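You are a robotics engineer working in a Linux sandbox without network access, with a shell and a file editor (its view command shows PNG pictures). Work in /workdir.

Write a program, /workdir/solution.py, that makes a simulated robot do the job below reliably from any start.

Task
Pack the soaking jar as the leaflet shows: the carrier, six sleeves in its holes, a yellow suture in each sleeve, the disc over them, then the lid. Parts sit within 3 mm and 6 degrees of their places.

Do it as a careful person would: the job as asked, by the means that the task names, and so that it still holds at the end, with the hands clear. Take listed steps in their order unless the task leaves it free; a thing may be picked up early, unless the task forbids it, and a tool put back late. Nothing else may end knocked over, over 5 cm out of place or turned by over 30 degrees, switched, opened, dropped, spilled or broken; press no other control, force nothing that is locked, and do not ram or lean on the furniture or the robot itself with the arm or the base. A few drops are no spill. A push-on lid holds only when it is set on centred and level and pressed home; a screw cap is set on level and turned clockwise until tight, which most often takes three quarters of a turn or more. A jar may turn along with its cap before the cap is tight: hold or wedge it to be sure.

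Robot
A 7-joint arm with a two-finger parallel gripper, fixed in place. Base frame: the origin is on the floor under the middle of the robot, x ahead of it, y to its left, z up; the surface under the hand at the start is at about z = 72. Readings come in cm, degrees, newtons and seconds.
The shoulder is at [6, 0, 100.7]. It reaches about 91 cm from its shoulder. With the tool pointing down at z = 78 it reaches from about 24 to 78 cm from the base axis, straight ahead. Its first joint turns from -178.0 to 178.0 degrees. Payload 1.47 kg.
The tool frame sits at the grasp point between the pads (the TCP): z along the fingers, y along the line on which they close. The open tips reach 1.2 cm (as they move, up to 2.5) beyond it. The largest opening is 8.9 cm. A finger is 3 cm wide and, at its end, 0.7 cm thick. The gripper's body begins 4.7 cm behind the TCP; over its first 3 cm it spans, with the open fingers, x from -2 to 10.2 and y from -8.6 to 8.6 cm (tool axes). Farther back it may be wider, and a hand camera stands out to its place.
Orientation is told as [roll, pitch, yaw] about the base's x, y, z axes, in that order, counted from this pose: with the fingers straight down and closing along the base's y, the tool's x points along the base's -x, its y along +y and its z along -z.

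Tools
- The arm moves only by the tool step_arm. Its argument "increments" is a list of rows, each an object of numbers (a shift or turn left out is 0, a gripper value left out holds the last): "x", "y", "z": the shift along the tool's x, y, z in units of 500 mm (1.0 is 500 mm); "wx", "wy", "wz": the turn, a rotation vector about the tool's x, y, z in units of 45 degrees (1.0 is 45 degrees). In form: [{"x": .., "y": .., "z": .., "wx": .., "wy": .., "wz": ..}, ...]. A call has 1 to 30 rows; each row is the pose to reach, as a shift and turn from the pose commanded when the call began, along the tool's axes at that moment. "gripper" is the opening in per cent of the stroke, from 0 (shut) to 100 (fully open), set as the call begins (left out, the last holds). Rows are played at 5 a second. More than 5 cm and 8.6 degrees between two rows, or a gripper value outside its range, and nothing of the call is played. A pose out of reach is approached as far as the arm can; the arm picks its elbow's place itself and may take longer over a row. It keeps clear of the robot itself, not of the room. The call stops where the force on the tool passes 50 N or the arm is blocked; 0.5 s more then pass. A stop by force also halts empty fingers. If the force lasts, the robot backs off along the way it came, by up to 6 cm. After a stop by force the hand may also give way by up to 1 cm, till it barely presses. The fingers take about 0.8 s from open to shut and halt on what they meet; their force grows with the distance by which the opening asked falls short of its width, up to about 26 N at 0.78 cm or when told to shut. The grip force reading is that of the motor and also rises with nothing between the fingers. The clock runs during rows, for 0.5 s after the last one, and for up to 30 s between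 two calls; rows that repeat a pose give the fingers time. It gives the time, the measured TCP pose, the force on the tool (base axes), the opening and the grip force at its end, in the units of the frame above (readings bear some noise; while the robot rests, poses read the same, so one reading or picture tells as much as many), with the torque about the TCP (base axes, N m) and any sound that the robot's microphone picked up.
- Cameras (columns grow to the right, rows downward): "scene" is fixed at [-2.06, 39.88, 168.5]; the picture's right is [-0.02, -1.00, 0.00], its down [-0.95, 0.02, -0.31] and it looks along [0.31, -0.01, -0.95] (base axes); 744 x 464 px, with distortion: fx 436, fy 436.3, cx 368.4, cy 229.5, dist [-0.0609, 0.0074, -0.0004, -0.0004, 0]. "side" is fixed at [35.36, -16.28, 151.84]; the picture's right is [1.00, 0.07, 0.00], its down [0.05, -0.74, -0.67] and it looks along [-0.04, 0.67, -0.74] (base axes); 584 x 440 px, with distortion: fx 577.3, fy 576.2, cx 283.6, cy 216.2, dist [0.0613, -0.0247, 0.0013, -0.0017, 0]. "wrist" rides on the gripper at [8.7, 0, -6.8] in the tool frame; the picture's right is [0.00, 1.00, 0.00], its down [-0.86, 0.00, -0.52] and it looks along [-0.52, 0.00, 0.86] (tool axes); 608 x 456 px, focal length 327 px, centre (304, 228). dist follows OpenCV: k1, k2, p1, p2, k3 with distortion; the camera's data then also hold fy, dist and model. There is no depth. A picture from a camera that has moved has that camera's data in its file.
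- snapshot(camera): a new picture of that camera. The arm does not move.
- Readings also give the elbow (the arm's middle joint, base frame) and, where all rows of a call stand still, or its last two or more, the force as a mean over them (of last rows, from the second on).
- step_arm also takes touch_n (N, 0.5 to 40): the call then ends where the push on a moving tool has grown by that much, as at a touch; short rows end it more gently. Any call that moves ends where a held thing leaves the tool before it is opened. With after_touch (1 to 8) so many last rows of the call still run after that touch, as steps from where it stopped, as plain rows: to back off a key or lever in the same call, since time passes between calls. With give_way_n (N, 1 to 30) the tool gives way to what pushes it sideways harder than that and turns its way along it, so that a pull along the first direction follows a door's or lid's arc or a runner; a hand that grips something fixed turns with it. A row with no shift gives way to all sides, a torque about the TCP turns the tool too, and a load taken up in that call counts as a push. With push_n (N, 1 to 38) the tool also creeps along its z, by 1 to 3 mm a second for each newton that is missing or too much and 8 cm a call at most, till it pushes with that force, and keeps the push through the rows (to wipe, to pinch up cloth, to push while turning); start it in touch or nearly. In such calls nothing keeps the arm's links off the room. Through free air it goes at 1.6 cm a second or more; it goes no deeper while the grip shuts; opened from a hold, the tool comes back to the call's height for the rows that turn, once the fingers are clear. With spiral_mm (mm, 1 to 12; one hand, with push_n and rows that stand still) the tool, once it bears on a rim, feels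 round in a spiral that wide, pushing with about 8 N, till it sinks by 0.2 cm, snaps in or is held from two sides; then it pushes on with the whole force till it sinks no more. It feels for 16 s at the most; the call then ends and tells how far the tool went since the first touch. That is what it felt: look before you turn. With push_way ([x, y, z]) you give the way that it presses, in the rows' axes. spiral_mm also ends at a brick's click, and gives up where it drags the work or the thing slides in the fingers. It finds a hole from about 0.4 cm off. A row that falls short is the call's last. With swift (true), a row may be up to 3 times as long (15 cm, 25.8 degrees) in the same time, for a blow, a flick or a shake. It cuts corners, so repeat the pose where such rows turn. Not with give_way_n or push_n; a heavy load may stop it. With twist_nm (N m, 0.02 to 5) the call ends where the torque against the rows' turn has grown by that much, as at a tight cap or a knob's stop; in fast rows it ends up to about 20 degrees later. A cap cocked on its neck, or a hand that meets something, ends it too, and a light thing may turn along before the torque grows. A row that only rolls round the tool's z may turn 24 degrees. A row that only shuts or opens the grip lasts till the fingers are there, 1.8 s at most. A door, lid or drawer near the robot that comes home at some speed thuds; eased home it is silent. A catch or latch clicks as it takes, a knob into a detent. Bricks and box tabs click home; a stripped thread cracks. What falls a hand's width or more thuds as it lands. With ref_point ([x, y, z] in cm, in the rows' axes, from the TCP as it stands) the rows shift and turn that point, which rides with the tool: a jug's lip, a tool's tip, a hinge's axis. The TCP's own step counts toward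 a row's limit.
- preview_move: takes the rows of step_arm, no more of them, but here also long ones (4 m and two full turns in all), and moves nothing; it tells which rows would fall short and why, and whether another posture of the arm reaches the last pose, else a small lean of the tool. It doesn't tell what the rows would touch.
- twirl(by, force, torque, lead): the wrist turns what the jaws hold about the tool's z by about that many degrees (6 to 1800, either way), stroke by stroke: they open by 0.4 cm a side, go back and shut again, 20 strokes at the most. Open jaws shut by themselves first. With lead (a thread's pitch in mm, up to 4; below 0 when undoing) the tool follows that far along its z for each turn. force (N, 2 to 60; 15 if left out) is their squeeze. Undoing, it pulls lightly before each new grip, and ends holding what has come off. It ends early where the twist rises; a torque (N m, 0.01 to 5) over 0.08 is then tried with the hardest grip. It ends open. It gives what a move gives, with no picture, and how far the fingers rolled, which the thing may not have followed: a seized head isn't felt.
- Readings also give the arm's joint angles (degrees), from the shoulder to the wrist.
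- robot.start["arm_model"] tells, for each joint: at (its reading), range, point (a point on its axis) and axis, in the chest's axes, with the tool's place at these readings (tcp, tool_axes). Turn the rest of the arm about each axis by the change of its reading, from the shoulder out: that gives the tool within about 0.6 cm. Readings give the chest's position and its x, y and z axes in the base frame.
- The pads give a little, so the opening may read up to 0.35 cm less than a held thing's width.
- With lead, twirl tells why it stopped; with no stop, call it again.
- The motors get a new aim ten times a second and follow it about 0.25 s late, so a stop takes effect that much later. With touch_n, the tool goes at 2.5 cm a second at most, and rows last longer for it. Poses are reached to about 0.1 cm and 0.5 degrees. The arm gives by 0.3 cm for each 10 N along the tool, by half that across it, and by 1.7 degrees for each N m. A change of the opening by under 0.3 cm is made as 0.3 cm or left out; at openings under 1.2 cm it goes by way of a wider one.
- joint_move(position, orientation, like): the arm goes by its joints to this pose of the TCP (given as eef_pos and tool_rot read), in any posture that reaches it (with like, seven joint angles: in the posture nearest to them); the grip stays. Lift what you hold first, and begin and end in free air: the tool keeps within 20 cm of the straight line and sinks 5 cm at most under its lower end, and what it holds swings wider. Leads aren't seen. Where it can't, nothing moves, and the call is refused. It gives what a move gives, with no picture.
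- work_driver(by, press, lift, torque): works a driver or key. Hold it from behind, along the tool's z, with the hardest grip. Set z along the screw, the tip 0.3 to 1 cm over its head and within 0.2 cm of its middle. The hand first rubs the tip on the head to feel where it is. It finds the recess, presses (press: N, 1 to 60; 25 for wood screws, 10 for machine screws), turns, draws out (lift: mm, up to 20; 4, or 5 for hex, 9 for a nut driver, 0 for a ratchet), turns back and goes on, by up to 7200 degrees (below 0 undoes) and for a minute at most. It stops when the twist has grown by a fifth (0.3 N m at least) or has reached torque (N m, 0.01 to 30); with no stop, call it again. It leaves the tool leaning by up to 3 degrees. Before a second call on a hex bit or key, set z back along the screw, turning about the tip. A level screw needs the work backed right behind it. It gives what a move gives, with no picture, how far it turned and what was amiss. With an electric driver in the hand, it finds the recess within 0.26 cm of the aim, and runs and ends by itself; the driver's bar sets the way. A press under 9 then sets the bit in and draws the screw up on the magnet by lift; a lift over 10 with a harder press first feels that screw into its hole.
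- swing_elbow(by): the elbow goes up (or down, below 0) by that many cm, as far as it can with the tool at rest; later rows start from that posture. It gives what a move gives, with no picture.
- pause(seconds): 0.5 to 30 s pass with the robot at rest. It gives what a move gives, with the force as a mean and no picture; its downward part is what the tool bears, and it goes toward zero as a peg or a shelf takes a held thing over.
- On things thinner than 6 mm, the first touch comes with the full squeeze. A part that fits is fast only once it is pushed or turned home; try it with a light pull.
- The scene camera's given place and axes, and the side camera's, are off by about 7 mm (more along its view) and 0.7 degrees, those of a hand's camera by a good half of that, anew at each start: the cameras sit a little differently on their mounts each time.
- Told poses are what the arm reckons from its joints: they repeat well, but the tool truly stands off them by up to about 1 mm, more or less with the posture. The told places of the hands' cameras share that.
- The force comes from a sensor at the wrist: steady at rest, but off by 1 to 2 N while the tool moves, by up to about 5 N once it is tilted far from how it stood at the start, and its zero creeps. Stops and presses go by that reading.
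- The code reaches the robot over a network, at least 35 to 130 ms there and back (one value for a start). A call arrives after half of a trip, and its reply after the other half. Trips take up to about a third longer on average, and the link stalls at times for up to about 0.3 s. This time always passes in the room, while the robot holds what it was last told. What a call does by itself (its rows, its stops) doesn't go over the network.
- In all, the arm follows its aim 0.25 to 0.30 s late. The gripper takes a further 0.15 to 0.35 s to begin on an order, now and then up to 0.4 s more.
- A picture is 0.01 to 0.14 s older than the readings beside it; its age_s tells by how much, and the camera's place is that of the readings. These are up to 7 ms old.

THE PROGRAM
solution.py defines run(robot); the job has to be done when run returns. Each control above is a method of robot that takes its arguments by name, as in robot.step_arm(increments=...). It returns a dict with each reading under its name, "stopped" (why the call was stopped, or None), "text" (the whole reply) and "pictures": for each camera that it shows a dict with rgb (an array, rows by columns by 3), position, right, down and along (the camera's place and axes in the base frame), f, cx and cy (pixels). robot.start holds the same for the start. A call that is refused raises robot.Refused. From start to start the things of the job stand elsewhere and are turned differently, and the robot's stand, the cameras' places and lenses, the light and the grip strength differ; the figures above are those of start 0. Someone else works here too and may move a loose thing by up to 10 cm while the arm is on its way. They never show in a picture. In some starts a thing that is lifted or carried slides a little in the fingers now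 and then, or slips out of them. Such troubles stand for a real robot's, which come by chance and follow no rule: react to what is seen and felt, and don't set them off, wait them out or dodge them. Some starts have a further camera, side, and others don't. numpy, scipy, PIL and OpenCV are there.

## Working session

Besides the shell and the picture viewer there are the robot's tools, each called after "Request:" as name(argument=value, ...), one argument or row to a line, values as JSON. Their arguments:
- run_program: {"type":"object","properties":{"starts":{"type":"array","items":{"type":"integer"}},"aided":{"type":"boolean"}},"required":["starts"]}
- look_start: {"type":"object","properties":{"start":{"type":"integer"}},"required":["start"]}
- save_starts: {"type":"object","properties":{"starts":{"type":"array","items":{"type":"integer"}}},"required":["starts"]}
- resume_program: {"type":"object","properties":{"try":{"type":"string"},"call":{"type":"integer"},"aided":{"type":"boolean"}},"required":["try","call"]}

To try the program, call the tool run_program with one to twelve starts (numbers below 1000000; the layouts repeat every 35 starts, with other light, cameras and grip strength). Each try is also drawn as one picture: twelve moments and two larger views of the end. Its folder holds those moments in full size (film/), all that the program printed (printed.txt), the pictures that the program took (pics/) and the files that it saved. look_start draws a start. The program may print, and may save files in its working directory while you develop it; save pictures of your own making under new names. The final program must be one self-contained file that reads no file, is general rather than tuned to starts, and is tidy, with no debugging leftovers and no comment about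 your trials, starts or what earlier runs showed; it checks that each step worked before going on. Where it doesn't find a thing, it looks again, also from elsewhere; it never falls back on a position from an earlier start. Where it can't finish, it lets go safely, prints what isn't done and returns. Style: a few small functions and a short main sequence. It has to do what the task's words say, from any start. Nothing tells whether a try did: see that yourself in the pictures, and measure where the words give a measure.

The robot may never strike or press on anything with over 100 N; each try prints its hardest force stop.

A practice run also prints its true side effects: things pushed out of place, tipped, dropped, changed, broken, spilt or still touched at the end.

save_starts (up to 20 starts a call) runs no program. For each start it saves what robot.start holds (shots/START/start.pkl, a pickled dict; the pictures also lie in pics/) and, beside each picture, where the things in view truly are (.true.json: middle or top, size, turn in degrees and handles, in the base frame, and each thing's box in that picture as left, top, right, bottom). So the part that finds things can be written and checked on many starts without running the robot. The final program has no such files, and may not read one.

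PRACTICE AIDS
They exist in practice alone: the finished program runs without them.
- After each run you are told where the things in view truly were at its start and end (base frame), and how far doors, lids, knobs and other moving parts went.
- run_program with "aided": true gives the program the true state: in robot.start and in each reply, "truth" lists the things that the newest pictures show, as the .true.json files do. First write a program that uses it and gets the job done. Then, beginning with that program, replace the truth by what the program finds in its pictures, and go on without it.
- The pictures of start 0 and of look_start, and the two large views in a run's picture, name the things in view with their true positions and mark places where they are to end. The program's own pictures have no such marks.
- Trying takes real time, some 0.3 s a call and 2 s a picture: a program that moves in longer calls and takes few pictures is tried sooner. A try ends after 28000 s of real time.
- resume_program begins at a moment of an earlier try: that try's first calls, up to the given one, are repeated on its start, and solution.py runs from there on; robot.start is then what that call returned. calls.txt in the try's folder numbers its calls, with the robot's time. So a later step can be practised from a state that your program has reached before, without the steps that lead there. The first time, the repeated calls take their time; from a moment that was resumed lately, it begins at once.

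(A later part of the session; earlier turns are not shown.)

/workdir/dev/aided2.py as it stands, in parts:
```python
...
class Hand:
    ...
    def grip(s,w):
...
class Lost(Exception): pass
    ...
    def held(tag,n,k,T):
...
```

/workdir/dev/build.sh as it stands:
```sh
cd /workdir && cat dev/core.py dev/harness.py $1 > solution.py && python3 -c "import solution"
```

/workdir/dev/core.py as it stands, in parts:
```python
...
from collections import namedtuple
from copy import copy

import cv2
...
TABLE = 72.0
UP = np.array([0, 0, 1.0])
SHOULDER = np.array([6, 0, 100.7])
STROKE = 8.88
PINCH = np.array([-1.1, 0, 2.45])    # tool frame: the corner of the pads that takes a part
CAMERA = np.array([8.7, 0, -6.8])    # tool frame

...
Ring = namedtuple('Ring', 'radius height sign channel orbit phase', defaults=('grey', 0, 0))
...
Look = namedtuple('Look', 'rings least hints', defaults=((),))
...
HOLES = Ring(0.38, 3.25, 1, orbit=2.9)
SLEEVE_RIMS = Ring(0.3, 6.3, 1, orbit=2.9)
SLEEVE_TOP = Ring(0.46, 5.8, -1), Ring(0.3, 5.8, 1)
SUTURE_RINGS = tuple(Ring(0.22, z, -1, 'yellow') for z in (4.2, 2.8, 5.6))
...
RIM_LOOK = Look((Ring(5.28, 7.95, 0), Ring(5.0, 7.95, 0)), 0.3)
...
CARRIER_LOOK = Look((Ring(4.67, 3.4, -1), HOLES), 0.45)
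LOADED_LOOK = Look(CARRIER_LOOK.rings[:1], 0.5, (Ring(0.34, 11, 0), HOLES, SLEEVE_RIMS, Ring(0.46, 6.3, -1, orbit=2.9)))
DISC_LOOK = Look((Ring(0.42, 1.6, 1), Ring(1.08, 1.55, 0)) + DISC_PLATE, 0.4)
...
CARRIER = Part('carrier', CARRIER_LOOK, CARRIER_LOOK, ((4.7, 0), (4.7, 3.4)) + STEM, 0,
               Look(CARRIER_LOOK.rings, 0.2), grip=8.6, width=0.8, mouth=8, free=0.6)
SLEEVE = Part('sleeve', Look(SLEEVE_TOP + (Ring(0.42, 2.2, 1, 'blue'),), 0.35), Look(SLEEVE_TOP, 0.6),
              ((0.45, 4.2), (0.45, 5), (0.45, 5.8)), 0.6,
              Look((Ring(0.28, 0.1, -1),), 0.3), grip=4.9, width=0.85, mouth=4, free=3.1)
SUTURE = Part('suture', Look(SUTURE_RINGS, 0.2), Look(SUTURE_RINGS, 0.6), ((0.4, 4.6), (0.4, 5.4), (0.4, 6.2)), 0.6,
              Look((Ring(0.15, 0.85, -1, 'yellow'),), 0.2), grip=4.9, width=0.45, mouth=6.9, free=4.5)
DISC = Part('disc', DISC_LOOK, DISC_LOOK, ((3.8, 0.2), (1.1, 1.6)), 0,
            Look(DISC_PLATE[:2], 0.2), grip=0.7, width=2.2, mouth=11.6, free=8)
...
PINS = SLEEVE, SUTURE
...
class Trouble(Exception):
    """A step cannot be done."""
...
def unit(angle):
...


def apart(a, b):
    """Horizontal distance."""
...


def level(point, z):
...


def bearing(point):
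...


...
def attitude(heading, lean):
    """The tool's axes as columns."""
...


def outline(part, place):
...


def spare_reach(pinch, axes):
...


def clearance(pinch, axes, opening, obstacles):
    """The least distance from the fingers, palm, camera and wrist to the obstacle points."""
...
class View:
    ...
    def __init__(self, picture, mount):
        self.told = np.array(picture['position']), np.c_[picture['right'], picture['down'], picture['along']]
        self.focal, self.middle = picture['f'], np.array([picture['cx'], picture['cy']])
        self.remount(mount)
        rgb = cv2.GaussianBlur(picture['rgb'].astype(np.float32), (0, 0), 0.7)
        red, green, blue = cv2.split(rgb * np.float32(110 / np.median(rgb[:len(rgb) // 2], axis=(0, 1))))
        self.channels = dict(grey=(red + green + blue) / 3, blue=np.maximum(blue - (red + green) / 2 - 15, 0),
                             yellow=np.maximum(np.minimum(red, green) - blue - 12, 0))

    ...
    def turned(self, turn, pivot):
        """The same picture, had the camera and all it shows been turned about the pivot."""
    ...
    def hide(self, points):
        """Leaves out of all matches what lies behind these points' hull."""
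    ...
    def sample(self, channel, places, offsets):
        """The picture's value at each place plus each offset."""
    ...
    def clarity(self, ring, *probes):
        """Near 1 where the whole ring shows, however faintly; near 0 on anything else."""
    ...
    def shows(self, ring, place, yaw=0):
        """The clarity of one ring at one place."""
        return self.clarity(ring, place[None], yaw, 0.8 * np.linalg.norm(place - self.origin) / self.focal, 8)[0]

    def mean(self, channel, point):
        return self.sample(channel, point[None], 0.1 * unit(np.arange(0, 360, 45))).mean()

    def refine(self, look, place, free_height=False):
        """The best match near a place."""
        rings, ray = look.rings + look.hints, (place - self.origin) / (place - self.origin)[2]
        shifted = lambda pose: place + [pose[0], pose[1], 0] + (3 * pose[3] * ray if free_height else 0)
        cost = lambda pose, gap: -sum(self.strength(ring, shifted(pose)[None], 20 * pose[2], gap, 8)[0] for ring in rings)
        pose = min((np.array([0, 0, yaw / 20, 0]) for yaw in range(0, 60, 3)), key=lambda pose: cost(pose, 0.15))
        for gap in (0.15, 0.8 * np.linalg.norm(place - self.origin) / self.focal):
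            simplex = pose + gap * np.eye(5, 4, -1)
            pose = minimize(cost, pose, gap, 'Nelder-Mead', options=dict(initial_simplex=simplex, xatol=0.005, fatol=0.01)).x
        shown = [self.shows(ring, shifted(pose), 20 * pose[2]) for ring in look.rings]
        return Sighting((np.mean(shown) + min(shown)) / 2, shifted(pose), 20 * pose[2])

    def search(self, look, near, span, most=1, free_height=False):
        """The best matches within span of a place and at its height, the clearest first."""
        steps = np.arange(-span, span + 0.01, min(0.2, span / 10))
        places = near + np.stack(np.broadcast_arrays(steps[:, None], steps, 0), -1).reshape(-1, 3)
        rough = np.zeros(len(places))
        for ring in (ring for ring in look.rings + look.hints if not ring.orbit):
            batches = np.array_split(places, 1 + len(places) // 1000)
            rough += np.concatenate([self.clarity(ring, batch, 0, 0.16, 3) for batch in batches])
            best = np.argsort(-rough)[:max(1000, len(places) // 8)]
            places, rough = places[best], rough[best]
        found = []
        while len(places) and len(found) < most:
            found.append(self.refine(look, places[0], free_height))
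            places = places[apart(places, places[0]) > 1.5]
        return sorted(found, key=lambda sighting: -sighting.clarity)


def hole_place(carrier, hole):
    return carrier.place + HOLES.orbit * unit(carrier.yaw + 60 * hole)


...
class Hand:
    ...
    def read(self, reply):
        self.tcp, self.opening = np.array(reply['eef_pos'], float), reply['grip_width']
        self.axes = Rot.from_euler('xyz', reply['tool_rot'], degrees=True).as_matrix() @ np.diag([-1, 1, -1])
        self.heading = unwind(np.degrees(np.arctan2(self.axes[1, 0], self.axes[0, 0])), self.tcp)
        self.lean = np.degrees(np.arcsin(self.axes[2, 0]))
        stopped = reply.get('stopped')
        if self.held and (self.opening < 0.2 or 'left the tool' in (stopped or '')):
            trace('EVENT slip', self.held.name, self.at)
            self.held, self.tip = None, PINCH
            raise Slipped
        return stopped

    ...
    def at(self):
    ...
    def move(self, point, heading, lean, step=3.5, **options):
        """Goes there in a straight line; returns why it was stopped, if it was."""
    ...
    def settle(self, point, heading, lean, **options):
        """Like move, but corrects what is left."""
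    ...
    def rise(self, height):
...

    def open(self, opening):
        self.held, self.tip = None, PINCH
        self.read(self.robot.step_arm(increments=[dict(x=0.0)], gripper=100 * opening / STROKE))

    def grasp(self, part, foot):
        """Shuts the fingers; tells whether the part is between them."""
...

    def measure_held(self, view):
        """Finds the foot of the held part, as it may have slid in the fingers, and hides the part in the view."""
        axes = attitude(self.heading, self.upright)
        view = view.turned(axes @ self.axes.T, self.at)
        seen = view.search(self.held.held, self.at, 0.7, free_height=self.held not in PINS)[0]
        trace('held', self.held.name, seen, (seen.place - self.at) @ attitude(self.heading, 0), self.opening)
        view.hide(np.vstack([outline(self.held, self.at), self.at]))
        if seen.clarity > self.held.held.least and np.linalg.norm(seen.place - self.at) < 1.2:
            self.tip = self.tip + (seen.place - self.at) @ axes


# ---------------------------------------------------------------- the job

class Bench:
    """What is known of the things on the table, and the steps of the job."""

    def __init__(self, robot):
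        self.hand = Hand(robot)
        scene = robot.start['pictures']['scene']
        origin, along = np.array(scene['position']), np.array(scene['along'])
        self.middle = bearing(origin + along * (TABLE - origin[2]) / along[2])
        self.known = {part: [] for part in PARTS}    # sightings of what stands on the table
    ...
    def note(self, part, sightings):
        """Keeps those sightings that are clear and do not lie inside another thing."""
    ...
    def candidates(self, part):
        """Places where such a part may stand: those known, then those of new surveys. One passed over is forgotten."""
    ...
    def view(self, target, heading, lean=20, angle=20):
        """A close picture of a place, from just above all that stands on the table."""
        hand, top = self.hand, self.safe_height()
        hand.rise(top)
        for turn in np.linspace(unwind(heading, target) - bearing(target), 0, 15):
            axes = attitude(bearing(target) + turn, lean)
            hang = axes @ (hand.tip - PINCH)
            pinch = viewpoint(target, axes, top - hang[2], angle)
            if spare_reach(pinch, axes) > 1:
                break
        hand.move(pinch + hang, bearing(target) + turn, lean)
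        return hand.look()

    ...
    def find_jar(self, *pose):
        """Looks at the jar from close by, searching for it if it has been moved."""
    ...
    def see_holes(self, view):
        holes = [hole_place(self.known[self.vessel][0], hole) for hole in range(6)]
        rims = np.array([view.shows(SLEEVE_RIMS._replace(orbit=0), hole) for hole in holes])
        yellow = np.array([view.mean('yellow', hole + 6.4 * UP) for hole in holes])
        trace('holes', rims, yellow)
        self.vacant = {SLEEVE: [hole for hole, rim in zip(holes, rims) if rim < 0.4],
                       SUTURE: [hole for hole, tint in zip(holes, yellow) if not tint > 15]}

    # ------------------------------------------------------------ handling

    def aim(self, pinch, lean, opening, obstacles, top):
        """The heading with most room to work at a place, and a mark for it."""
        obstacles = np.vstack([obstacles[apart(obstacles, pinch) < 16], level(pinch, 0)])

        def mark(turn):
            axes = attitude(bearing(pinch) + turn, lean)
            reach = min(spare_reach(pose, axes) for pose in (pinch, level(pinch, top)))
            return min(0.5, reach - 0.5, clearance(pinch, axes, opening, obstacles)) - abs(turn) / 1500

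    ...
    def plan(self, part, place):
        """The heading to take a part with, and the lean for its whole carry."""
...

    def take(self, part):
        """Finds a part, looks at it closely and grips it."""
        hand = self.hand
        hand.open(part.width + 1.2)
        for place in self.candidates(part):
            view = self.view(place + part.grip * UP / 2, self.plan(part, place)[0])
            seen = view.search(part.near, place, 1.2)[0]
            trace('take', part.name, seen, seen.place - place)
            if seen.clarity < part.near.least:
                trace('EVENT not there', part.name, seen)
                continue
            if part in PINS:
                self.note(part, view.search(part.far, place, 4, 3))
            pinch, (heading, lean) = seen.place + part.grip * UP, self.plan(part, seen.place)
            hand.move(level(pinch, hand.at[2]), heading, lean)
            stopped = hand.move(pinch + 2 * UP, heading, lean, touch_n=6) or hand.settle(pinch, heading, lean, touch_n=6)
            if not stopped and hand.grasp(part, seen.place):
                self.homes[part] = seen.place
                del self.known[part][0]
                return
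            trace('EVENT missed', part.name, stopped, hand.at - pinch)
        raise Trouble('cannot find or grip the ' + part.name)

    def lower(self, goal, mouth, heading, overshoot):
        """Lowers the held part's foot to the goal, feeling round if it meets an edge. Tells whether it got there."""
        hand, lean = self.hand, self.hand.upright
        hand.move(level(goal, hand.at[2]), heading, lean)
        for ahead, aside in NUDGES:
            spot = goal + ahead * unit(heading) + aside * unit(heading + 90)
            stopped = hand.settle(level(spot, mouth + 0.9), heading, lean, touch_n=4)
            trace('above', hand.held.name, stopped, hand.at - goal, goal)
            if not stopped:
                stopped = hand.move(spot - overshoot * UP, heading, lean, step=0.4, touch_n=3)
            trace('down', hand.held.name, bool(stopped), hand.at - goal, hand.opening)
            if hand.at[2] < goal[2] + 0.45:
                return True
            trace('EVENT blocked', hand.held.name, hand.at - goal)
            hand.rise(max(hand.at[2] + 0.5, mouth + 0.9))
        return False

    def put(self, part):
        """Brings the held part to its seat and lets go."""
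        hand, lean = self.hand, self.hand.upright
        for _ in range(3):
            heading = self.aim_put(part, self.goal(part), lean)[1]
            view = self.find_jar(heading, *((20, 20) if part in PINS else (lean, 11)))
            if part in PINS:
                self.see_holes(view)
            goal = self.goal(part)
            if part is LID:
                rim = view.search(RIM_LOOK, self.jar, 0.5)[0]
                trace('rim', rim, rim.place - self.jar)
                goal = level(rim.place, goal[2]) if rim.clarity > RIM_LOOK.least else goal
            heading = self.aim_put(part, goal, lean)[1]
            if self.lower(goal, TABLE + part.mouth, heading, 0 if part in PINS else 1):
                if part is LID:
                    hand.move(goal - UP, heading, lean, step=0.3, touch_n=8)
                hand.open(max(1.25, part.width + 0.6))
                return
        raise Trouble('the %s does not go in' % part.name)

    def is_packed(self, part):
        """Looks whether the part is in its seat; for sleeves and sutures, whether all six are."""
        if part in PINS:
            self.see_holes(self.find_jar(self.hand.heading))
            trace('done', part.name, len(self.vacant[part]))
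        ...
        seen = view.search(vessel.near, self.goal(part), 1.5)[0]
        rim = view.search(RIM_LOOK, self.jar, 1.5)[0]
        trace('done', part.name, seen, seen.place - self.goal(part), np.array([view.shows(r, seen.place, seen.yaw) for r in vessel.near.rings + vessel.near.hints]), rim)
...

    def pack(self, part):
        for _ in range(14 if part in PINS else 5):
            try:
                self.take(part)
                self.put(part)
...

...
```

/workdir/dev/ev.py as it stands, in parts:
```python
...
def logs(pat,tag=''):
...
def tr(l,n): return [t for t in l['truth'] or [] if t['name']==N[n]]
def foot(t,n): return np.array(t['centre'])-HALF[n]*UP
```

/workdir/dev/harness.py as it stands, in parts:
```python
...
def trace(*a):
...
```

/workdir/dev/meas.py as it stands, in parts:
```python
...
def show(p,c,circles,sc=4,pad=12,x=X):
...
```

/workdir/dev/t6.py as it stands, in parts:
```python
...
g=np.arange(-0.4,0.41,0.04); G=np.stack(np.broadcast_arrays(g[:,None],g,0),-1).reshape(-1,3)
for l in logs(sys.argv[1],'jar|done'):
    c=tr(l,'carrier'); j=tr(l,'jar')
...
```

```bash
cd /workdir && python3 - <<'E'
s=open('dev/core.py').read()
def sub(a,b,cnt=1):
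    global s
    assert s.count(a)>=1,a
    s=s.replace(a,b)
def between(a,b,new):
    global s
    i=s.index(a); j=s.index(b,i); s=s[:i]+new+s[j:]
sub("np.minimum(red, green) - blue - 12, 0)","np.minimum(red, green) - 1.25 * blue - 3, 0)")
between("    def mean(self, channel, point):","    def refine(",'''    def patch(self, channel, point, *radii):
        """The picture's values on circles round a point."""
        return self.sample(channel, point[None], np.vstack([radius * unit(np.arange(0, 360, 30)) for radius in radii]))[0]

    def pixel(self, place):
        """The width of a pixel at a place."""
        return np.linalg.norm(place - self.origin) / self.focal

''')
sub("yaw, 0.8 * np.linalg.norm(place - self.origin) / self.focal, 8)[0]","yaw, 0.8 * self.pixel(place), 8)[0]")
sub("def refine(self, look, place, free_height=False):","def refine(self, look, place, blur=0.15, free_height=False):")
sub("for gap in (0.15, 0.8 * np.linalg.norm(place - self.origin) / self.focal):","for gap in (blur, 0.8 * self.pixel(place)):")
sub('''        steps = np.arange(-span, span + 0.01, min(0.2, span / 10))
''','''        pitch = min(0.2, span / 10)
        steps, blur = np.arange(-span, span + 0.01, pitch), 0.8 * max(pitch, self.pixel(near))
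''')
sub("self.clarity(ring, batch, 0, 0.16, 3)","self.clarity(ring, batch, 0, blur, 3)")
sub("self.refine(look, places[0], free_height)","self.refine(look, places[0], blur, free_height)")
sub("        stopped = reply.get('stopped')\n","        self.twist, stopped = reply['joint angles'][2], reply.get('stopped')\n")
sub('''    def open(self, opening):''','''    def straighten(self):
        """Brings the elbow back over the line from shoulder to hand, from which it drifts."""
        heading = bearing(self.at)
        self.rise(TABLE + 20)
        self.move(level(SHOULDER + 55 * unit(heading), TABLE + 24), heading, 20)
        angles = Rot.from_matrix(attitude(heading, 20) @ DOWN).as_euler('xyz', degrees=True)
        with suppress(self.robot.Refused):
            self.read(self.robot.joint_move(position=self.tcp.tolist(), orientation=angles.tolist(), like=[heading, 5, 0, 115, 0, 35, 0]))
        trace('EVENT straighten', self.twist)

    def open(self, opening):''')
sub("as_matrix() @ np.diag([-1, 1, -1])","as_matrix() @ DOWN")
sub("STROKE = 8.88\n","STROKE = 8.88\nDOWN = np.diag([-1, 1, -1])          # the tool's axes where its angles read zero\n")
sub("from copy import copy\n","from contextlib import suppress\nfrom copy import copy\n")
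sub('''        hand.rise(top)
        for turn in''','''        if abs(hand.twist) > 35:
            hand.straighten()
        hand.rise(top)
        for turn in''')
sub("if spare_reach(pinch, axes) > 1:","if spare_reach(pinch, axes) > 3:")
sub("return min(0.5, reach - 0.5, clearance(","return min(0.5, reach - 0.5, 0.2 + reach / 10, clearance(")
between("    def measure_held(self, view):","# ---------------------------------------------------------------- the job",'''    def measure_held(self, view):
        """Finds the foot of the held part, as it may have slid in the fingers, and hides the part in the view."""
        part, axes = self.held, attitude(self.heading, self.upright)
        view = view.turned(axes @ self.axes.T, self.at)
        if part in PINS:
            ahead = foot_offset(view, part, self.at, self.heading) if self.upright < 32 else 0
            shift = ahead * unit(self.heading)
            trace('held', part.name, ahead, self.opening)
        else:
            seen = view.search(part.held, self.at, 0.7, free_height=True)[0]
            shift = (seen.place - self.at) * (seen.clarity > part.held.least)
            trace('held', part.name, seen, (seen.place - self.at) @ attitude(self.heading, 0), self.opening)
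        view.hide(np.vstack([outline(part, self.at), self.at]))
        if 0.22 < np.linalg.norm(shift[:2]) < 1.2:
            trace('EVENT slid', part.name, shift @ attitude(self.heading, 0))
            self.tip = self.tip + shift @ axes
            if part in PINS:
                self.upright -= np.degrees(ahead / part.grip)


''')
sub('''def hole_place(carrier, hole):''','''def foot_offset(view, pin, foot, heading):
    """How far ahead of its supposed place the foot of a held pin shows; 0 if it does not show."""
    ahead = np.arange(-1.4, 1.4, 0.03)
    places = foot + ahead[:, None] * unit(heading)
    if pin is SLEEVE:
        match = np.max([view.clarity(SLEEVE_FOOT, places + aside * unit(heading + 90), 0, 0.05, 4) for aside in (-0.1, 0, 0.1)], 0)
        return ahead[match.argmax()] if match.max() > 0.55 else 0
    yellow = np.nan_to_num(view.sample('yellow', places, np.outer(np.linspace(-0.15, 0.15, 5), unit(heading + 90)))).max(1)
    beyond = (yellow < 0.3 * yellow[:15].max()) & (ahead > -1)
    return ahead[beyond.argmax()] - 0.05 if yellow[:15].max() > 8 and beyond.any() else 0


def hole_place(carrier, hole):''')
sub("Look((Ring(0.28, 0.1, -1),), 0.3), grip=4.9","grip=4.9")
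sub("Look((Ring(0.15, 0.85, -1, 'yellow'),), 0.2), grip=4.9","grip=4.9")
sub("SLEEVE_RIMS = Ring(0.3, 6.3, 1, orbit=2.9)\n","SLEEVE_FOOT = Ring(0.28, 0.1, -1)\n")
sub("HOLES, SLEEVE_RIMS, Ring(0.46","HOLES, Ring(0.3, 6.3, 1, orbit=2.9), Ring(0.46")
between("        rims = np.array([view.shows(SLEEVE_RIMS","    # ------------------------------------------------------------ handling",'''        light = np.array([view.patch('grey', hole + 3.1 * UP, 0.08, 0.16, 0.22).mean()
                          / np.median(view.patch('grey', hole + 3.4 * UP, 0.9)) for hole in holes])
        yellow = np.array([np.percentile(view.patch('yellow', hole + 6.3 * UP, 0.08, 0.16, 0.22), 75) for hole in holes])
        trace('holes', light, yellow)
        self.vacant = {SLEEVE: [hole for hole, value in zip(holes, light) if value < 0.42],
                       SUTURE: [hole for hole, value in zip(holes, yellow) if value < 6]}

''')
open('dev/core.py','w').write(s)
E
cat > dev/t7.py <<'E'
import sys; sys.path.insert(0,'dev')
from ev import *
import warnings; warnings.simplefilter('ignore')
res={}
for l in logs(sys.argv[1],'jar|done'):
    c=tr(l,'carrier')
    if not c or abs(foot(c[0],'carrier')[2]-72.6)>0.2: continue
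    v=view(l); f=foot(c[0],'carrier')
    pinch=l['p']+l['R']@PINCH
    for a in l['notes']:
        if a[0]=='held' and a[1] in('sleeve','suture'):
            part=SLEEVE if a[1]=='sleeve' else SUTURE
            t=min(tr(l,a[1]),key=lambda t:np.linalg.norm(np.array(t['centre'])-pinch))
            if t['tilt']<17:
                res.setdefault(a[1],[]).append((foot_offset(v,part,pinch+attitude(l['h'],l['t'])@attitude(0,21).T@(-4.9*UP),l['h']),((np.array(t['centre'])-pinch)@unit(l['h'])),t['tilt']))
    if np.degrees(np.arctan2(apart(v.origin,f),v.origin[2]-76))>8: continue
    s=v.refine(LOADED_LOOK,f)
    for h in range(6):
        p=hole_place(s,h)
        sl=any(apart(np.array(t['centre']),p)<0.6 and t['centre'][2]<77 for t in tr(l,'sleeve')); su=any(apart(np.array(t['centre']),p)<0.6 and t['centre'][2]<77 for t in tr(l,'suture'))
        res.setdefault(sl+su,[]).append([np.percentile(v.patch('yellow',p+6.3*UP,.08,.16,.22),75)])
for k in (0,1,2):
    a=np.array(res[k]); print(k,len(a),np.nanpercentile(a,[0,2,50,98,100],axis=0).T)
for k in('sleeve','suture'): print(k,np.array(res[k]).T)
# far looks
for l in logs(sys.argv[1],'survey'):
    if l['i']!=11: continue
    out=[]
    for m in l['all'][9:12]:
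        m['mount']=l['mount']; v=view(m); T=[foot(t,'suture') for t in tr(l,'suture')+tr(m,'suture')]
        for s in v.search(SUTURE.far,level(v.origin,72.6),32,9): out.append((round(s.clarity,2),min([apart(s.place,t) for t in T]+[9])<0.7))
    print(l['id'],'true',sorted(c for c,t in out if t),'false',sorted(c for c,t in out if not t)[-4:])
E
python3 dev/t7.py '0[01][09]*' | sed 's/np.float[0-9]*(\([-0-9.]*\))/\1/g'
```

```text
0 212 [[0. 0. 0. 0. 0.]]
1 306 [[0. 0. 0. 0. 0.]]
2 82 [[17.34 18.46 39.3  57.47 57.74]]
sleeve [[ 0.01  0.04  0.01  0.07  0.    0.1   0.04 -0.02 -0.08 -0.11  0.    0.    0.04 -0.05  0.   -0.11  0.    0.   -0.08 -0.23 -0.05  0.22  0.28  0.07  0.01  0.04 -0.05 -0.02  0.01]
 [ 0.08  0.15  0.03  0.08  0.04  0.11  0.05  0.06  0.04 -0.08 -0.    0.14 -0.03 -0.04 -0.07 -0.01  0.26  0.7  -0.01 -0.02  0.15  0.18  0.27  0.   -0.1  -0.05 -0.1  -0.07 -0.03]
 [ 0.    1.    1.    1.    1.    1.    1.    1.    1.    1.    2.    2.    1.    1.    1.    2.    7.   15.    1.    4.    1.    1.    2.    1.    1.    1.    1.    2.    1.  ]]
suture [[-0.31 -0.52 -0.31 -0.22  0.    0.   -0.25 -0.1  -0.01  0.02 -0.37  0.   -0.37 -0.46 -0.16 -0.46 -0.28 -0.25 -0.25]
 [-0.09 -0.1  -0.07 -0.    0.29  0.18  0.    0.09  0.07 -0.06  0.11  0.05  0.05 -0.14  0.    0.05 -0.11 -0.1  -0.13]
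 [ 1.    6.    0.    1.    2.    2.    2.    1.    2.    1.    3.    1.    3.    2.    2.    1.    2.    2.    2.  ]]
010_1#11 true [0.12, 0.13, 0.24, 0.27, 0.27, 0.34, 0.37, 0.38, 0.44] false [0.15, 0.46, 0.54, 0.69]
010_2#11 true [0.26, 0.28, 0.29, 0.35, 0.38, 0.42] false [0.0, 0.04, 0.04, 0.04]
010_4#11 true [0.2, 0.23, 0.3, 0.33, 0.34, 0.36, 0.37, 0.39, 0.47] false [0.02, 0.03, 0.04, 0.05]
010_5#11 true [0.08, 0.26, 0.29, 0.29, 0.36, 0.38, 0.39, 0.46, 0.49] false [0.0, 0.0, 0.04, 0.07]
```

```bash
cd /workdir && python3 - <<'E'
s=open('dev/core.py').read()
def sub(a,b,cnt=1):
    global s
    assert s.count(a)>=1,a
    s=s.replace(a,b)
def between(a,b,new):
    global s
    i=s.index(a); j=s.index(b,i); s=s[:i]+new+s[j:]
sub("ahead[beyond.argmax()] - 0.05 if","ahead[beyond.argmax()] + 0.2 if")
sub("if 0.22 < np.linalg.norm(shift[:2]) < 1.2:","if 0.3 < np.linalg.norm(shift[:2]) < 1.2:")
sub("step=0.4, touch_n=3","step=0.3, touch_n=3")
between("    def take(self, part):","    def lower(self",'''    def grip(self, part, place):
        """Grips the part that stands at a place; tells whether it has it."""
        hand, pinch, (heading, lean) = self.hand, place + part.grip * UP, self.plan(part, place)
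        hand.open(part.width + 1.2)
        hand.move(level(pinch, hand.at[2]), heading, lean)
        stopped = hand.move(pinch + 2 * UP, heading, lean, touch_n=6) or hand.settle(pinch, heading, lean, touch_n=6)
        trace('EVENT missed' if stopped else 'at', part.name, stopped, hand.at - pinch)
        self.homes[part] = place
        return not stopped and hand.grasp(part, place)

    def take(self, part):
        """Finds a part, looks at it closely and grips it."""
        for place in self.candidates(part):
            view = self.view(place + part.grip * UP / 2, self.plan(part, place)[0])
            seen = view.search(part.near, place, 1.2)[0]
            trace('take', part.name, seen, seen.place - place)
            if seen.clarity > part.near.least:
                if part in PINS:
                    self.note(part, view.search(part.far, place, 4, 3))
                if self.grip(part, seen.place):
                    del self.known[part][0]
                    return
            trace('EVENT not there', part.name, seen)
        raise Trouble('cannot find or grip the ' + part.name)

''')
sub('''    def pack(self, part):
        for _ in range(14 if part in PINS else 5):
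            try:
''','''    def centre_carrier(self):
        """The carrier has some play in the jar: shifts it to the middle."""
        hand = self.hand
        for _ in range(3):
            rim = self.find_jar(hand.heading).search(RIM_LOOK, self.jar, 0.4)[0]
            place = level(self.jar, TABLE + CARRIER.free)
            trace('centre', rim, place - rim.place)
            if apart(rim.place, place) < 0.15 or rim.clarity < RIM_LOOK.least:
                return
            trace('EVENT centre', place - rim.place)
            if self.grip(CARRIER, place):
                hand.settle(level(rim.place, place[2] + 0.3), hand.heading, hand.lean, touch_n=6)
                hand.move(level(rim.place, place[2] - 0.1), hand.heading, hand.lean, step=0.2, touch_n=3)
                hand.open(CARRIER.width + 1.2)

    def pack(self, part):
        for _ in range(14 if part in PINS else 5):
            try:
                if part is DISC:
                    self.centre_carrier()
''')
sub("rim = view.search(RIM_LOOK, self.jar, 0.5)[0]","rim = view.search(RIM_LOOK, self.jar, 0.4)[0]")
sub("rim = view.search(RIM_LOOK, self.jar, 1.5)[0]","rim = view.search(RIM_LOOK, self.jar, 0.4)[0]")
open('dev/core.py','w').write(s)
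E
sh dev/build.sh
```

```text
(no output)
```

Request:
run_program(
  starts=[2,4,5,6,7,10],
  aided=true,
)

```text
start 2: the program ran to its end; ended at 655 s after 366 calls; force stops 0; side effects: none; picture: runs/013_start2/film.png
truly, at the start (base frame, cm): suture carrier middle [29.5, 41.1, 77.5], turned -173.0 degrees; needle sleeve middle [9.6, 59.1, 75.5], turned -42.0 degrees; needle sleeve middle [11.8, 57.1, 75.5], turned -42.0 degrees; needle sleeve middle [14.0, 55.1, 75.5], turned -42.0 degrees; needle sleeve middle [16.2, 53.0, 75.5], turned -42.0 degrees; needle sleeve middle [18.4, 51.0, 75.5], turned -42.0 degrees; needle sleeve middle [20.6, 49.0, 75.5], turned -42.0 degrees; suture hank middle [38.3, 32.3, 75.7], turned -51.0 degrees; suture hank middle [40.1, 29.9, 75.7], turned -51.0 degrees; suture hank middle [42.0, 27.6, 75.7], turned -51.0 degrees; suture hank middle [43.9, 25.2, 75.7], turned -51.0 degrees; suture hank middle [45.8, 22.9, 75.7], turned -51.0 degrees; suture hank middle [47.7, 20.6, 75.7], turned -51.0 degrees; hold-down disc middle [18.0, 66.5, 72.8], turned -108.0 degrees; glass soaking jar middle [45.2, 52.7, 76.0], turned 56.0 degrees; domed lid middle [58.8, 29.2, 75.5], turned -72.0 degrees
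truly, at the end (base frame, cm): suture carrier middle [45.3, 52.8, 78.1], turned -175.0 degrees; needle sleeve middle [46.5, 55.4, 76.0], turned -63.0 degrees; needle sleeve middle [46.9, 50.4, 76.0], turned -154.0 degrees; needle sleeve middle [44.1, 50.2, 76.0], turned -63.0 degrees; needle sleeve middle [42.4, 52.5, 76.0], turned 41.0 degrees; needle sleeve middle [48.2, 53.0, 76.0], turned -97.0 degrees; needle sleeve middle [43.6, 55.1, 76.0], turned -15.0 degrees; suture hank middle [42.4, 52.5, 76.4], turned 46.0 degrees; suture hank middle [44.0, 50.2, 76.4], turned -168.0 degrees; suture hank middle [46.9, 50.3, 76.4], turned -65.0 degrees; suture hank middle [48.2, 53.0, 76.4], turned -51.0 degrees; suture hank middle [43.6, 55.2, 76.4], turned 20.0 degrees; suture hank middle [46.5, 55.3, 76.4], turned -19.0 degrees; hold-down disc middle [45.3, 52.8, 80.8], turned -135.0 degrees; glass soaking jar middle [45.2, 52.7, 76.0], turned 56.0 degrees; domed lid middle [45.3, 52.9, 82.7], turned -47.0 degrees
  38.5 #7 c19 EVENT straighten -2.00
  94.3 #13 c43 EVENT blocked carrier [0.08 0.07 7.28]
  99.4 #13 c47 EVENT blocked carrier [0.1  0.23 7.31]
 283.9 #28 c148 EVENT blocked sleeve [-0.01 -0.    0.58]
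 289.3 #28 c152 EVENT blocked sleeve [ 0.13 -0.09  0.75]
 354.3 #33 c189 EVENT straighten -55.60
 390.7 #36 c210 EVENT straighten -49.30
 427.3 #39 c231 EVENT straighten -50.80
 436.6 #40 c236 EVENT blocked suture [0.04 0.04 2.43]
 469.9 #42 c255 EVENT straighten -11.10
 512.4 #46 c279 EVENT blocked suture [-0.01  0.02  2.43]
 559.2 #51 c307 EVENT centre [-0.09 -0.15  0.6 ]
 628.3 #57 c349 EVENT jar gone
real 821 s, 63 pictures

start 4: the program ran to its end; ended at 645 s after 360 calls; force stops 0; side effects: none; picture: runs/013_start4/film.png
truly, at the start (base frame, cm): suture carrier middle [22.2, 53.2, 77.5], turned 25.0 degrees; needle sleeve middle [0.9, 74.6, 75.5], turned -57.0 degrees; needle sleeve middle [2.6, 72.1, 75.5], turned -57.0 degrees; needle sleeve middle [4.2, 69.6, 75.5], turned -57.0 degrees; needle sleeve middle [5.8, 67.0, 75.5], turned -57.0 degrees; needle sleeve middle [7.4, 64.5, 75.5], turned -57.0 degrees; needle sleeve middle [9.1, 62.0, 75.5], turned -57.0 degrees; suture hank middle [30.9, 42.0, 75.7], turned -47.0 degrees; suture hank middle [32.9, 39.8, 75.7], turned -47.0 degrees; suture hank middle [34.9, 37.6, 75.7], turned -47.0 degrees; suture hank middle [37.0, 35.4, 75.7], turned -47.0 degrees; suture hank middle [39.0, 33.2, 75.7], turned -47.0 degrees; suture hank middle [41.0, 31.0, 75.7], turned -47.0 degrees; hold-down disc middle [15.6, 75.9, 72.8], turned 71.0 degrees; glass soaking jar middle [35.6, 60.7, 76.0], turned -67.0 degrees; domed lid middle [48.4, 48.2, 75.5], turned -147.0 degrees
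truly, at the end (base frame, cm): suture carrier middle [35.6, 60.4, 78.1], turned 18.0 degrees; needle sleeve middle [33.4, 62.4, 76.0], turned -48.0 degrees; needle sleeve middle [32.8, 59.5, 76.0], turned 5.0 degrees; needle sleeve middle [37.7, 58.5, 76.0], turned -137.0 degrees; needle sleeve middle [35.0, 57.6, 76.0], turned -92.0 degrees; needle sleeve middle [38.3, 61.3, 76.0], turned -50.0 degrees; needle sleeve middle [36.2, 63.3, 76.0], turned -52.0 degrees; suture hank middle [37.7, 58.5, 76.4], turned -133.0 degrees; suture hank middle [35.0, 57.6, 76.4], turned -107.0 degrees; suture hank middle [36.3, 63.3, 76.4], turned -7.0 degrees; suture hank middle [32.8, 59.5, 76.4], turned 57.0 degrees; suture hank middle [33.5, 62.4, 76.4], turned -3.0 degrees; suture hank middle [38.3, 61.3, 76.4], turned -42.0 degrees; hold-down disc middle [35.5, 60.4, 80.8], turned 55.0 degrees; glass soaking jar middle [35.6, 60.7, 76.0], turned -67.0 degrees; domed lid middle [35.6, 60.7, 82.7], turned -131.0 degrees
  64.6 #11 c27 EVENT straighten 21.70
 269.7 #28 c140 EVENT straighten 3.30
 361.9 #36 c192 EVENT straighten -54.10
 401.7 #39 c215 EVENT straighten -62.50
 423.1 #41 c227 EVENT straighten -10.80
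 542.9 #52 c295 EVENT stop stopped in row 6: the held thing left the tool; the commanded pose is  [15.64, 75.91, 85.63] [-0.3, 0.4, -0.6]
 542.9 #52 c295 EVENT slip disc [15.61 75.8  82.25]
The disc slipped out of the fingers.
 552.2 #53 c301 EVENT straighten 18.80
 568.8 #57 c312 EVENT straighten 10.40
 595.9 #59 c328 EVENT blocked disc [ 0.06 -0.02  3.45]
 602.3 #59 c333 EVENT blocked disc [0.12 0.24 3.61]
real 759 s, 64 pictures

start 5: the program ran to its end; ended at 564 s after 305 calls; force stops 0; side effects: none; picture: runs/013_start5/film.png
truly, at the start (base frame, cm): suture carrier middle [22.5, 46.1, 77.5], turned -93.0 degrees; needle sleeve middle [1.9, 61.9, 75.5], turned -29.0 degrees; needle sleeve middle [4.5, 60.4, 75.5], turned -29.0 degrees; needle sleeve middle [7.1, 58.9, 75.5], turned -29.0 degrees; needle sleeve middle [9.7, 57.5, 75.5], turned -29.0 degrees; needle sleeve middle [12.3, 56.0, 75.5], turned -29.0 degrees; needle sleeve middle [14.9, 54.5, 75.5], turned -29.0 degrees; suture hank middle [28.3, 36.8, 75.7], turned -41.0 degrees; suture hank middle [30.6, 34.9, 75.7], turned -41.0 degrees; suture hank middle [32.9, 32.9, 75.7], turned -41.0 degrees; suture hank middle [35.1, 30.9, 75.7], turned -41.0 degrees; suture hank middle [37.4, 29.0, 75.7], turned -41.0 degrees; suture hank middle [39.7, 27.0, 75.7], turned -41.0 degrees; hold-down disc middle [18.4, 74.8, 72.8], turned -10.0 degrees; glass soaking jar middle [32.5, 57.8, 76.0], turned -39.0 degrees; domed lid middle [44.8, 43.4, 75.5], turned -119.0 degrees
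truly, at the end (base frame, cm): suture carrier middle [32.5, 57.8, 78.1], turned -98.0 degrees; needle sleeve middle [32.1, 55.0, 76.0], turned -164.0 degrees; needle sleeve middle [34.8, 56.0, 76.0], turned -116.0 degrees; needle sleeve middle [29.8, 56.7, 76.0], turned 68.0 degrees; needle sleeve middle [30.2, 59.6, 76.0], turned 56.0 degrees; needle sleeve middle [35.2, 59.0, 76.0], turned -32.0 degrees; needle sleeve middle [32.9, 60.7, 76.0], turned 9.0 degrees; suture hank middle [32.9, 60.7, 76.5], turned -12.0 degrees; suture hank middle [35.2, 59.0, 76.4], turned -32.0 degrees; suture hank middle [30.2, 59.6, 76.4], turned 10.0 degrees; suture hank middle [29.8, 56.8, 76.4], turned 72.0 degrees; suture hank middle [32.2, 55.0, 76.5], turned -130.0 degrees; suture hank middle [34.8, 56.1, 76.4], turned -40.0 degrees; hold-down disc middle [32.5, 57.9, 80.8], turned -25.0 degrees; glass soaking jar middle [32.5, 57.8, 76.0], turned -39.0 degrees; domed lid middle [32.5, 57.9, 82.7], turned -101.0 degrees
  37.8 #7 c19 EVENT straighten -5.40
 535.1 #54 c287 EVENT straighten 4.90
real 651 s, 58 pictures

start 6: the program ran to its end; ended at 78 s after 41 calls; force stops 0; side effects: none; picture: runs/013_start6/film.png
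truly, at the start (base frame, cm): suture carrier middle [20.0, 43.6, 77.5], turned -73.0 degrees; needle sleeve middle [-2.0, 58.0, 75.5], turned -37.0 degrees; needle sleeve middle [0.4, 56.2, 75.5], turned -37.0 degrees; needle sleeve middle [2.8, 54.4, 75.5], turned -37.0 degrees; needle sleeve middle [5.2, 52.6, 75.5], turned -37.0 degrees; needle sleeve middle [7.6, 50.8, 75.5], turned -37.0 degrees; needle sleeve middle [10.0, 49.0, 75.5], turned -37.0 degrees; suture hank middle [29.8, 38.2, 75.7], turned -71.0 degrees; suture hank middle [30.8, 35.4, 75.7], turned -71.0 degrees; suture hank middle [31.7, 32.5, 75.7], turned -71.0 degrees; suture hank middle [32.7, 29.7, 75.7], turned -71.0 degrees; suture hank middle [33.7, 26.9, 75.7], turned -71.0 degrees; suture hank middle [34.7, 24.0, 75.7], turned -71.0 degrees; hold-down disc middle [21.4, 68.0, 72.8], turned 11.0 degrees; glass soaking jar middle [32.4, 53.4, 76.0], turned -3.0 degrees; domed lid middle [48.5, 37.3, 75.5], turned 93.0 degrees
truly, at the end (base frame, cm): suture carrier middle [20.0, 43.6, 77.5], turned -73.0 degrees; needle sleeve middle [-2.0, 58.0, 75.5], turned -37.0 degrees; needle sleeve middle [0.4, 56.2, 75.5], turned -37.0 degrees; needle sleeve middle [2.8, 54.4, 75.5], turned -37.0 degrees; needle sleeve middle [5.2, 52.6, 75.5], turned -37.0 degrees; needle sleeve middle [7.6, 50.8, 75.5], turned -37.0 degrees; needle sleeve middle [10.0, 49.0, 75.5], turned -37.0 degrees; suture hank middle [29.8, 38.2, 75.7], turned -71.0 degrees; suture hank middle [30.8, 35.4, 75.7], turned -71.0 degrees; suture hank middle [31.7, 32.5, 75.7], turned -71.0 degrees; suture hank middle [32.7, 29.7, 75.7], turned -71.0 degrees; suture hank middle [33.7, 26.9, 75.7], turned -71.0 degrees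; suture hank middle [34.7, 24.0, 75.7], turned -71.0 degrees; hold-down disc middle [21.4, 68.0, 72.8], turned 11.0 degrees; glass soaking jar middle [32.4, 53.4, 76.0], turned -3.0 degrees; domed lid middle [48.5, 37.3, 75.5], turned 93.0 degrees
  14.8 #2 c8 EVENT straighten 17.00
Stopped: cannot calibrate the camera. Not done: carrier, sleeve, suture, disc, lid.
real 67 s, 18 pictures

start 7: the program ran to its end; ended at 611 s after 336 calls; force stops 0; side effects: none; picture: runs/013_start7/film.png
truly, at the start (base frame, cm): suture carrier middle [31.2, 47.2, 77.5], turned -49.0 degrees; needle sleeve middle [7.5, 62.0, 75.5], turned -46.0 degrees; needle sleeve middle [9.6, 59.8, 75.5], turned -46.0 degrees; needle sleeve middle [11.7, 57.7, 75.5], turned -46.0 degrees; needle sleeve middle [13.8, 55.5, 75.5], turned -46.0 degrees; needle sleeve middle [15.8, 53.4, 75.5], turned -46.0 degrees; needle sleeve middle [17.9, 51.2, 75.5], turned -46.0 degrees; suture hank middle [36.5, 35.2, 75.7], turned -37.0 degrees; suture hank middle [38.9, 33.4, 75.7], turned -37.0 degrees; suture hank middle [41.3, 31.6, 75.7], turned -37.0 degrees; suture hank middle [43.7, 29.8, 75.7], turned -37.0 degrees; suture hank middle [46.1, 27.9, 75.7], turned -37.0 degrees; suture hank middle [48.4, 26.1, 75.7], turned -37.0 degrees; hold-down disc middle [27.3, 67.2, 72.8], turned 70.0 degrees; glass soaking jar middle [43.7, 60.8, 76.0], turned -42.0 degrees; domed lid middle [55.7, 45.5, 75.5], turned -39.0 degrees
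truly, at the end (base frame, cm): suture carrier middle [43.5, 60.9, 78.1], turned -51.0 degrees; needle sleeve middle [41.7, 63.2, 76.0], turned -30.0 degrees; needle sleeve middle [44.6, 63.6, 76.0], turned -28.0 degrees; needle sleeve middle [46.4, 61.4, 76.0], turned -100.0 degrees; needle sleeve middle [40.6, 60.4, 76.0], turned -140.0 degrees; needle sleeve middle [45.3, 58.6, 76.0], turned -121.0 degrees; needle sleeve middle [42.5, 58.2, 76.0], turned -47.0 degrees; suture hank middle [46.4, 61.4, 76.4], turned -36.0 degrees; suture hank middle [44.5, 63.6, 76.4], turned -9.0 degrees; suture hank middle [42.5, 58.2, 76.4], turned -74.0 degrees; hold-down disc middle [43.4, 60.9, 80.8], turned 56.0 degrees; glass soaking jar middle [43.6, 60.9, 76.0], turned -42.0 degrees; domed lid middle [43.6, 61.0, 82.7], turned -23.0 degrees; leaflet middle [55.1, 79.8, 85.3], turned -54.0 degrees; hank block middle [42.5, 30.7, 73.4], turned -37.0 degrees; sleeve block middle [12.7, 56.6, 73.4], turned -46.0 degrees
  67.4 #11 c28 EVENT straighten 8.20
 235.8 #25 c120 EVENT straighten -23.00
 297.3 #30 c154 EVENT straighten -10.40
 369.2 #36 c194 EVENT straighten -56.60
 422.4 #41 c225 EVENT straighten -14.90
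 523.2 #51 c283 EVENT centre [-0.21  0.08  0.6 ]
 548.0 #51 c298 EVENT straighten 15.00
real 740 s, 59 pictures

start 10: the program ran to its end; ended at 606 s after 322 calls; force stops 0; side effects: none; picture: runs/013_start10/film.png
truly, at the start (base frame, cm): suture carrier middle [30.3, 56.6, 77.5], turned -100.0 degrees; needle sleeve middle [0.8, 67.0, 75.5], turned -39.0 degrees; needle sleeve middle [3.1, 65.1, 75.5], turned -39.0 degrees; needle sleeve middle [5.4, 63.1, 75.5], turned -39.0 degrees; needle sleeve middle [7.7, 61.2, 75.5], turned -39.0 degrees; needle sleeve middle [10.0, 59.3, 75.5], turned -39.0 degrees; needle sleeve middle [12.4, 57.4, 75.5], turned -39.0 degrees; suture hank middle [31.2, 39.8, 75.7], turned -50.0 degrees; suture hank middle [33.1, 37.5, 75.7], turned -50.0 degrees; suture hank middle [35.0, 35.2, 75.7], turned -50.0 degrees; suture hank middle [36.9, 32.9, 75.7], turned -50.0 degrees; suture hank middle [38.9, 30.6, 75.7], turned -50.0 degrees; suture hank middle [40.8, 28.3, 75.7], turned -50.0 degrees; hold-down disc middle [8.9, 80.0, 72.8], turned 170.0 degrees; glass soaking jar middle [20.2, 66.6, 76.0], turned -50.0 degrees; domed lid middle [48.0, 45.3, 75.5], turned -118.0 degrees
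truly, at the end (base frame, cm): suture carrier middle [20.2, 66.6, 78.1], turned -89.0 degrees; needle sleeve middle [17.7, 65.1, 76.0], turned 45.0 degrees; needle sleeve middle [22.7, 68.0, 76.0], turned -24.0 degrees; needle sleeve middle [20.2, 63.7, 76.0], turned -40.0 degrees; needle sleeve middle [20.1, 69.5, 76.0], turned -43.0 degrees; needle sleeve middle [22.7, 65.2, 76.0], turned -126.0 degrees; needle sleeve middle [17.7, 68.0, 76.0], turned 67.0 degrees; hold-down disc middle [20.2, 66.6, 80.8], turned 160.0 degrees; glass soaking jar middle [20.2, 66.6, 76.0], turned -50.0 degrees; domed lid middle [20.3, 66.7, 82.7], turned -88.0 degrees; sleeve block middle [6.7, 62.1, 73.4], turned -40.0 degrees; hank block middle [36.0, 34.0, 73.4], turned -50.0 degrees; leaflet middle [54.8, 71.3, 85.3], turned -50.0 degrees
truly, parts that move: white mailer left inner wall turns from 90 (shut) to 0 (open) degrees: 0 at the start, 0 to 0 on the way, 0 at the end; white mailer left wall top turns from 90 (shut) to 0 (open) degrees: 0 at the start, 0 to 0 on the way, 0 at the end
  38.7 #7 c19 EVENT straighten 9.60
  76.1 #11 c30 EVENT straighten 16.80
 300.6 #31 c152 EVENT blocked sleeve [0.04 0.13 0.59]
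 306.4 #31 c156 EVENT blocked sleeve [-0.01  0.23  0.76]
 311.0 #31 c159 EVENT blocked sleeve [-0.05 -0.13  0.57]
real 726 s, 58 pictures
```

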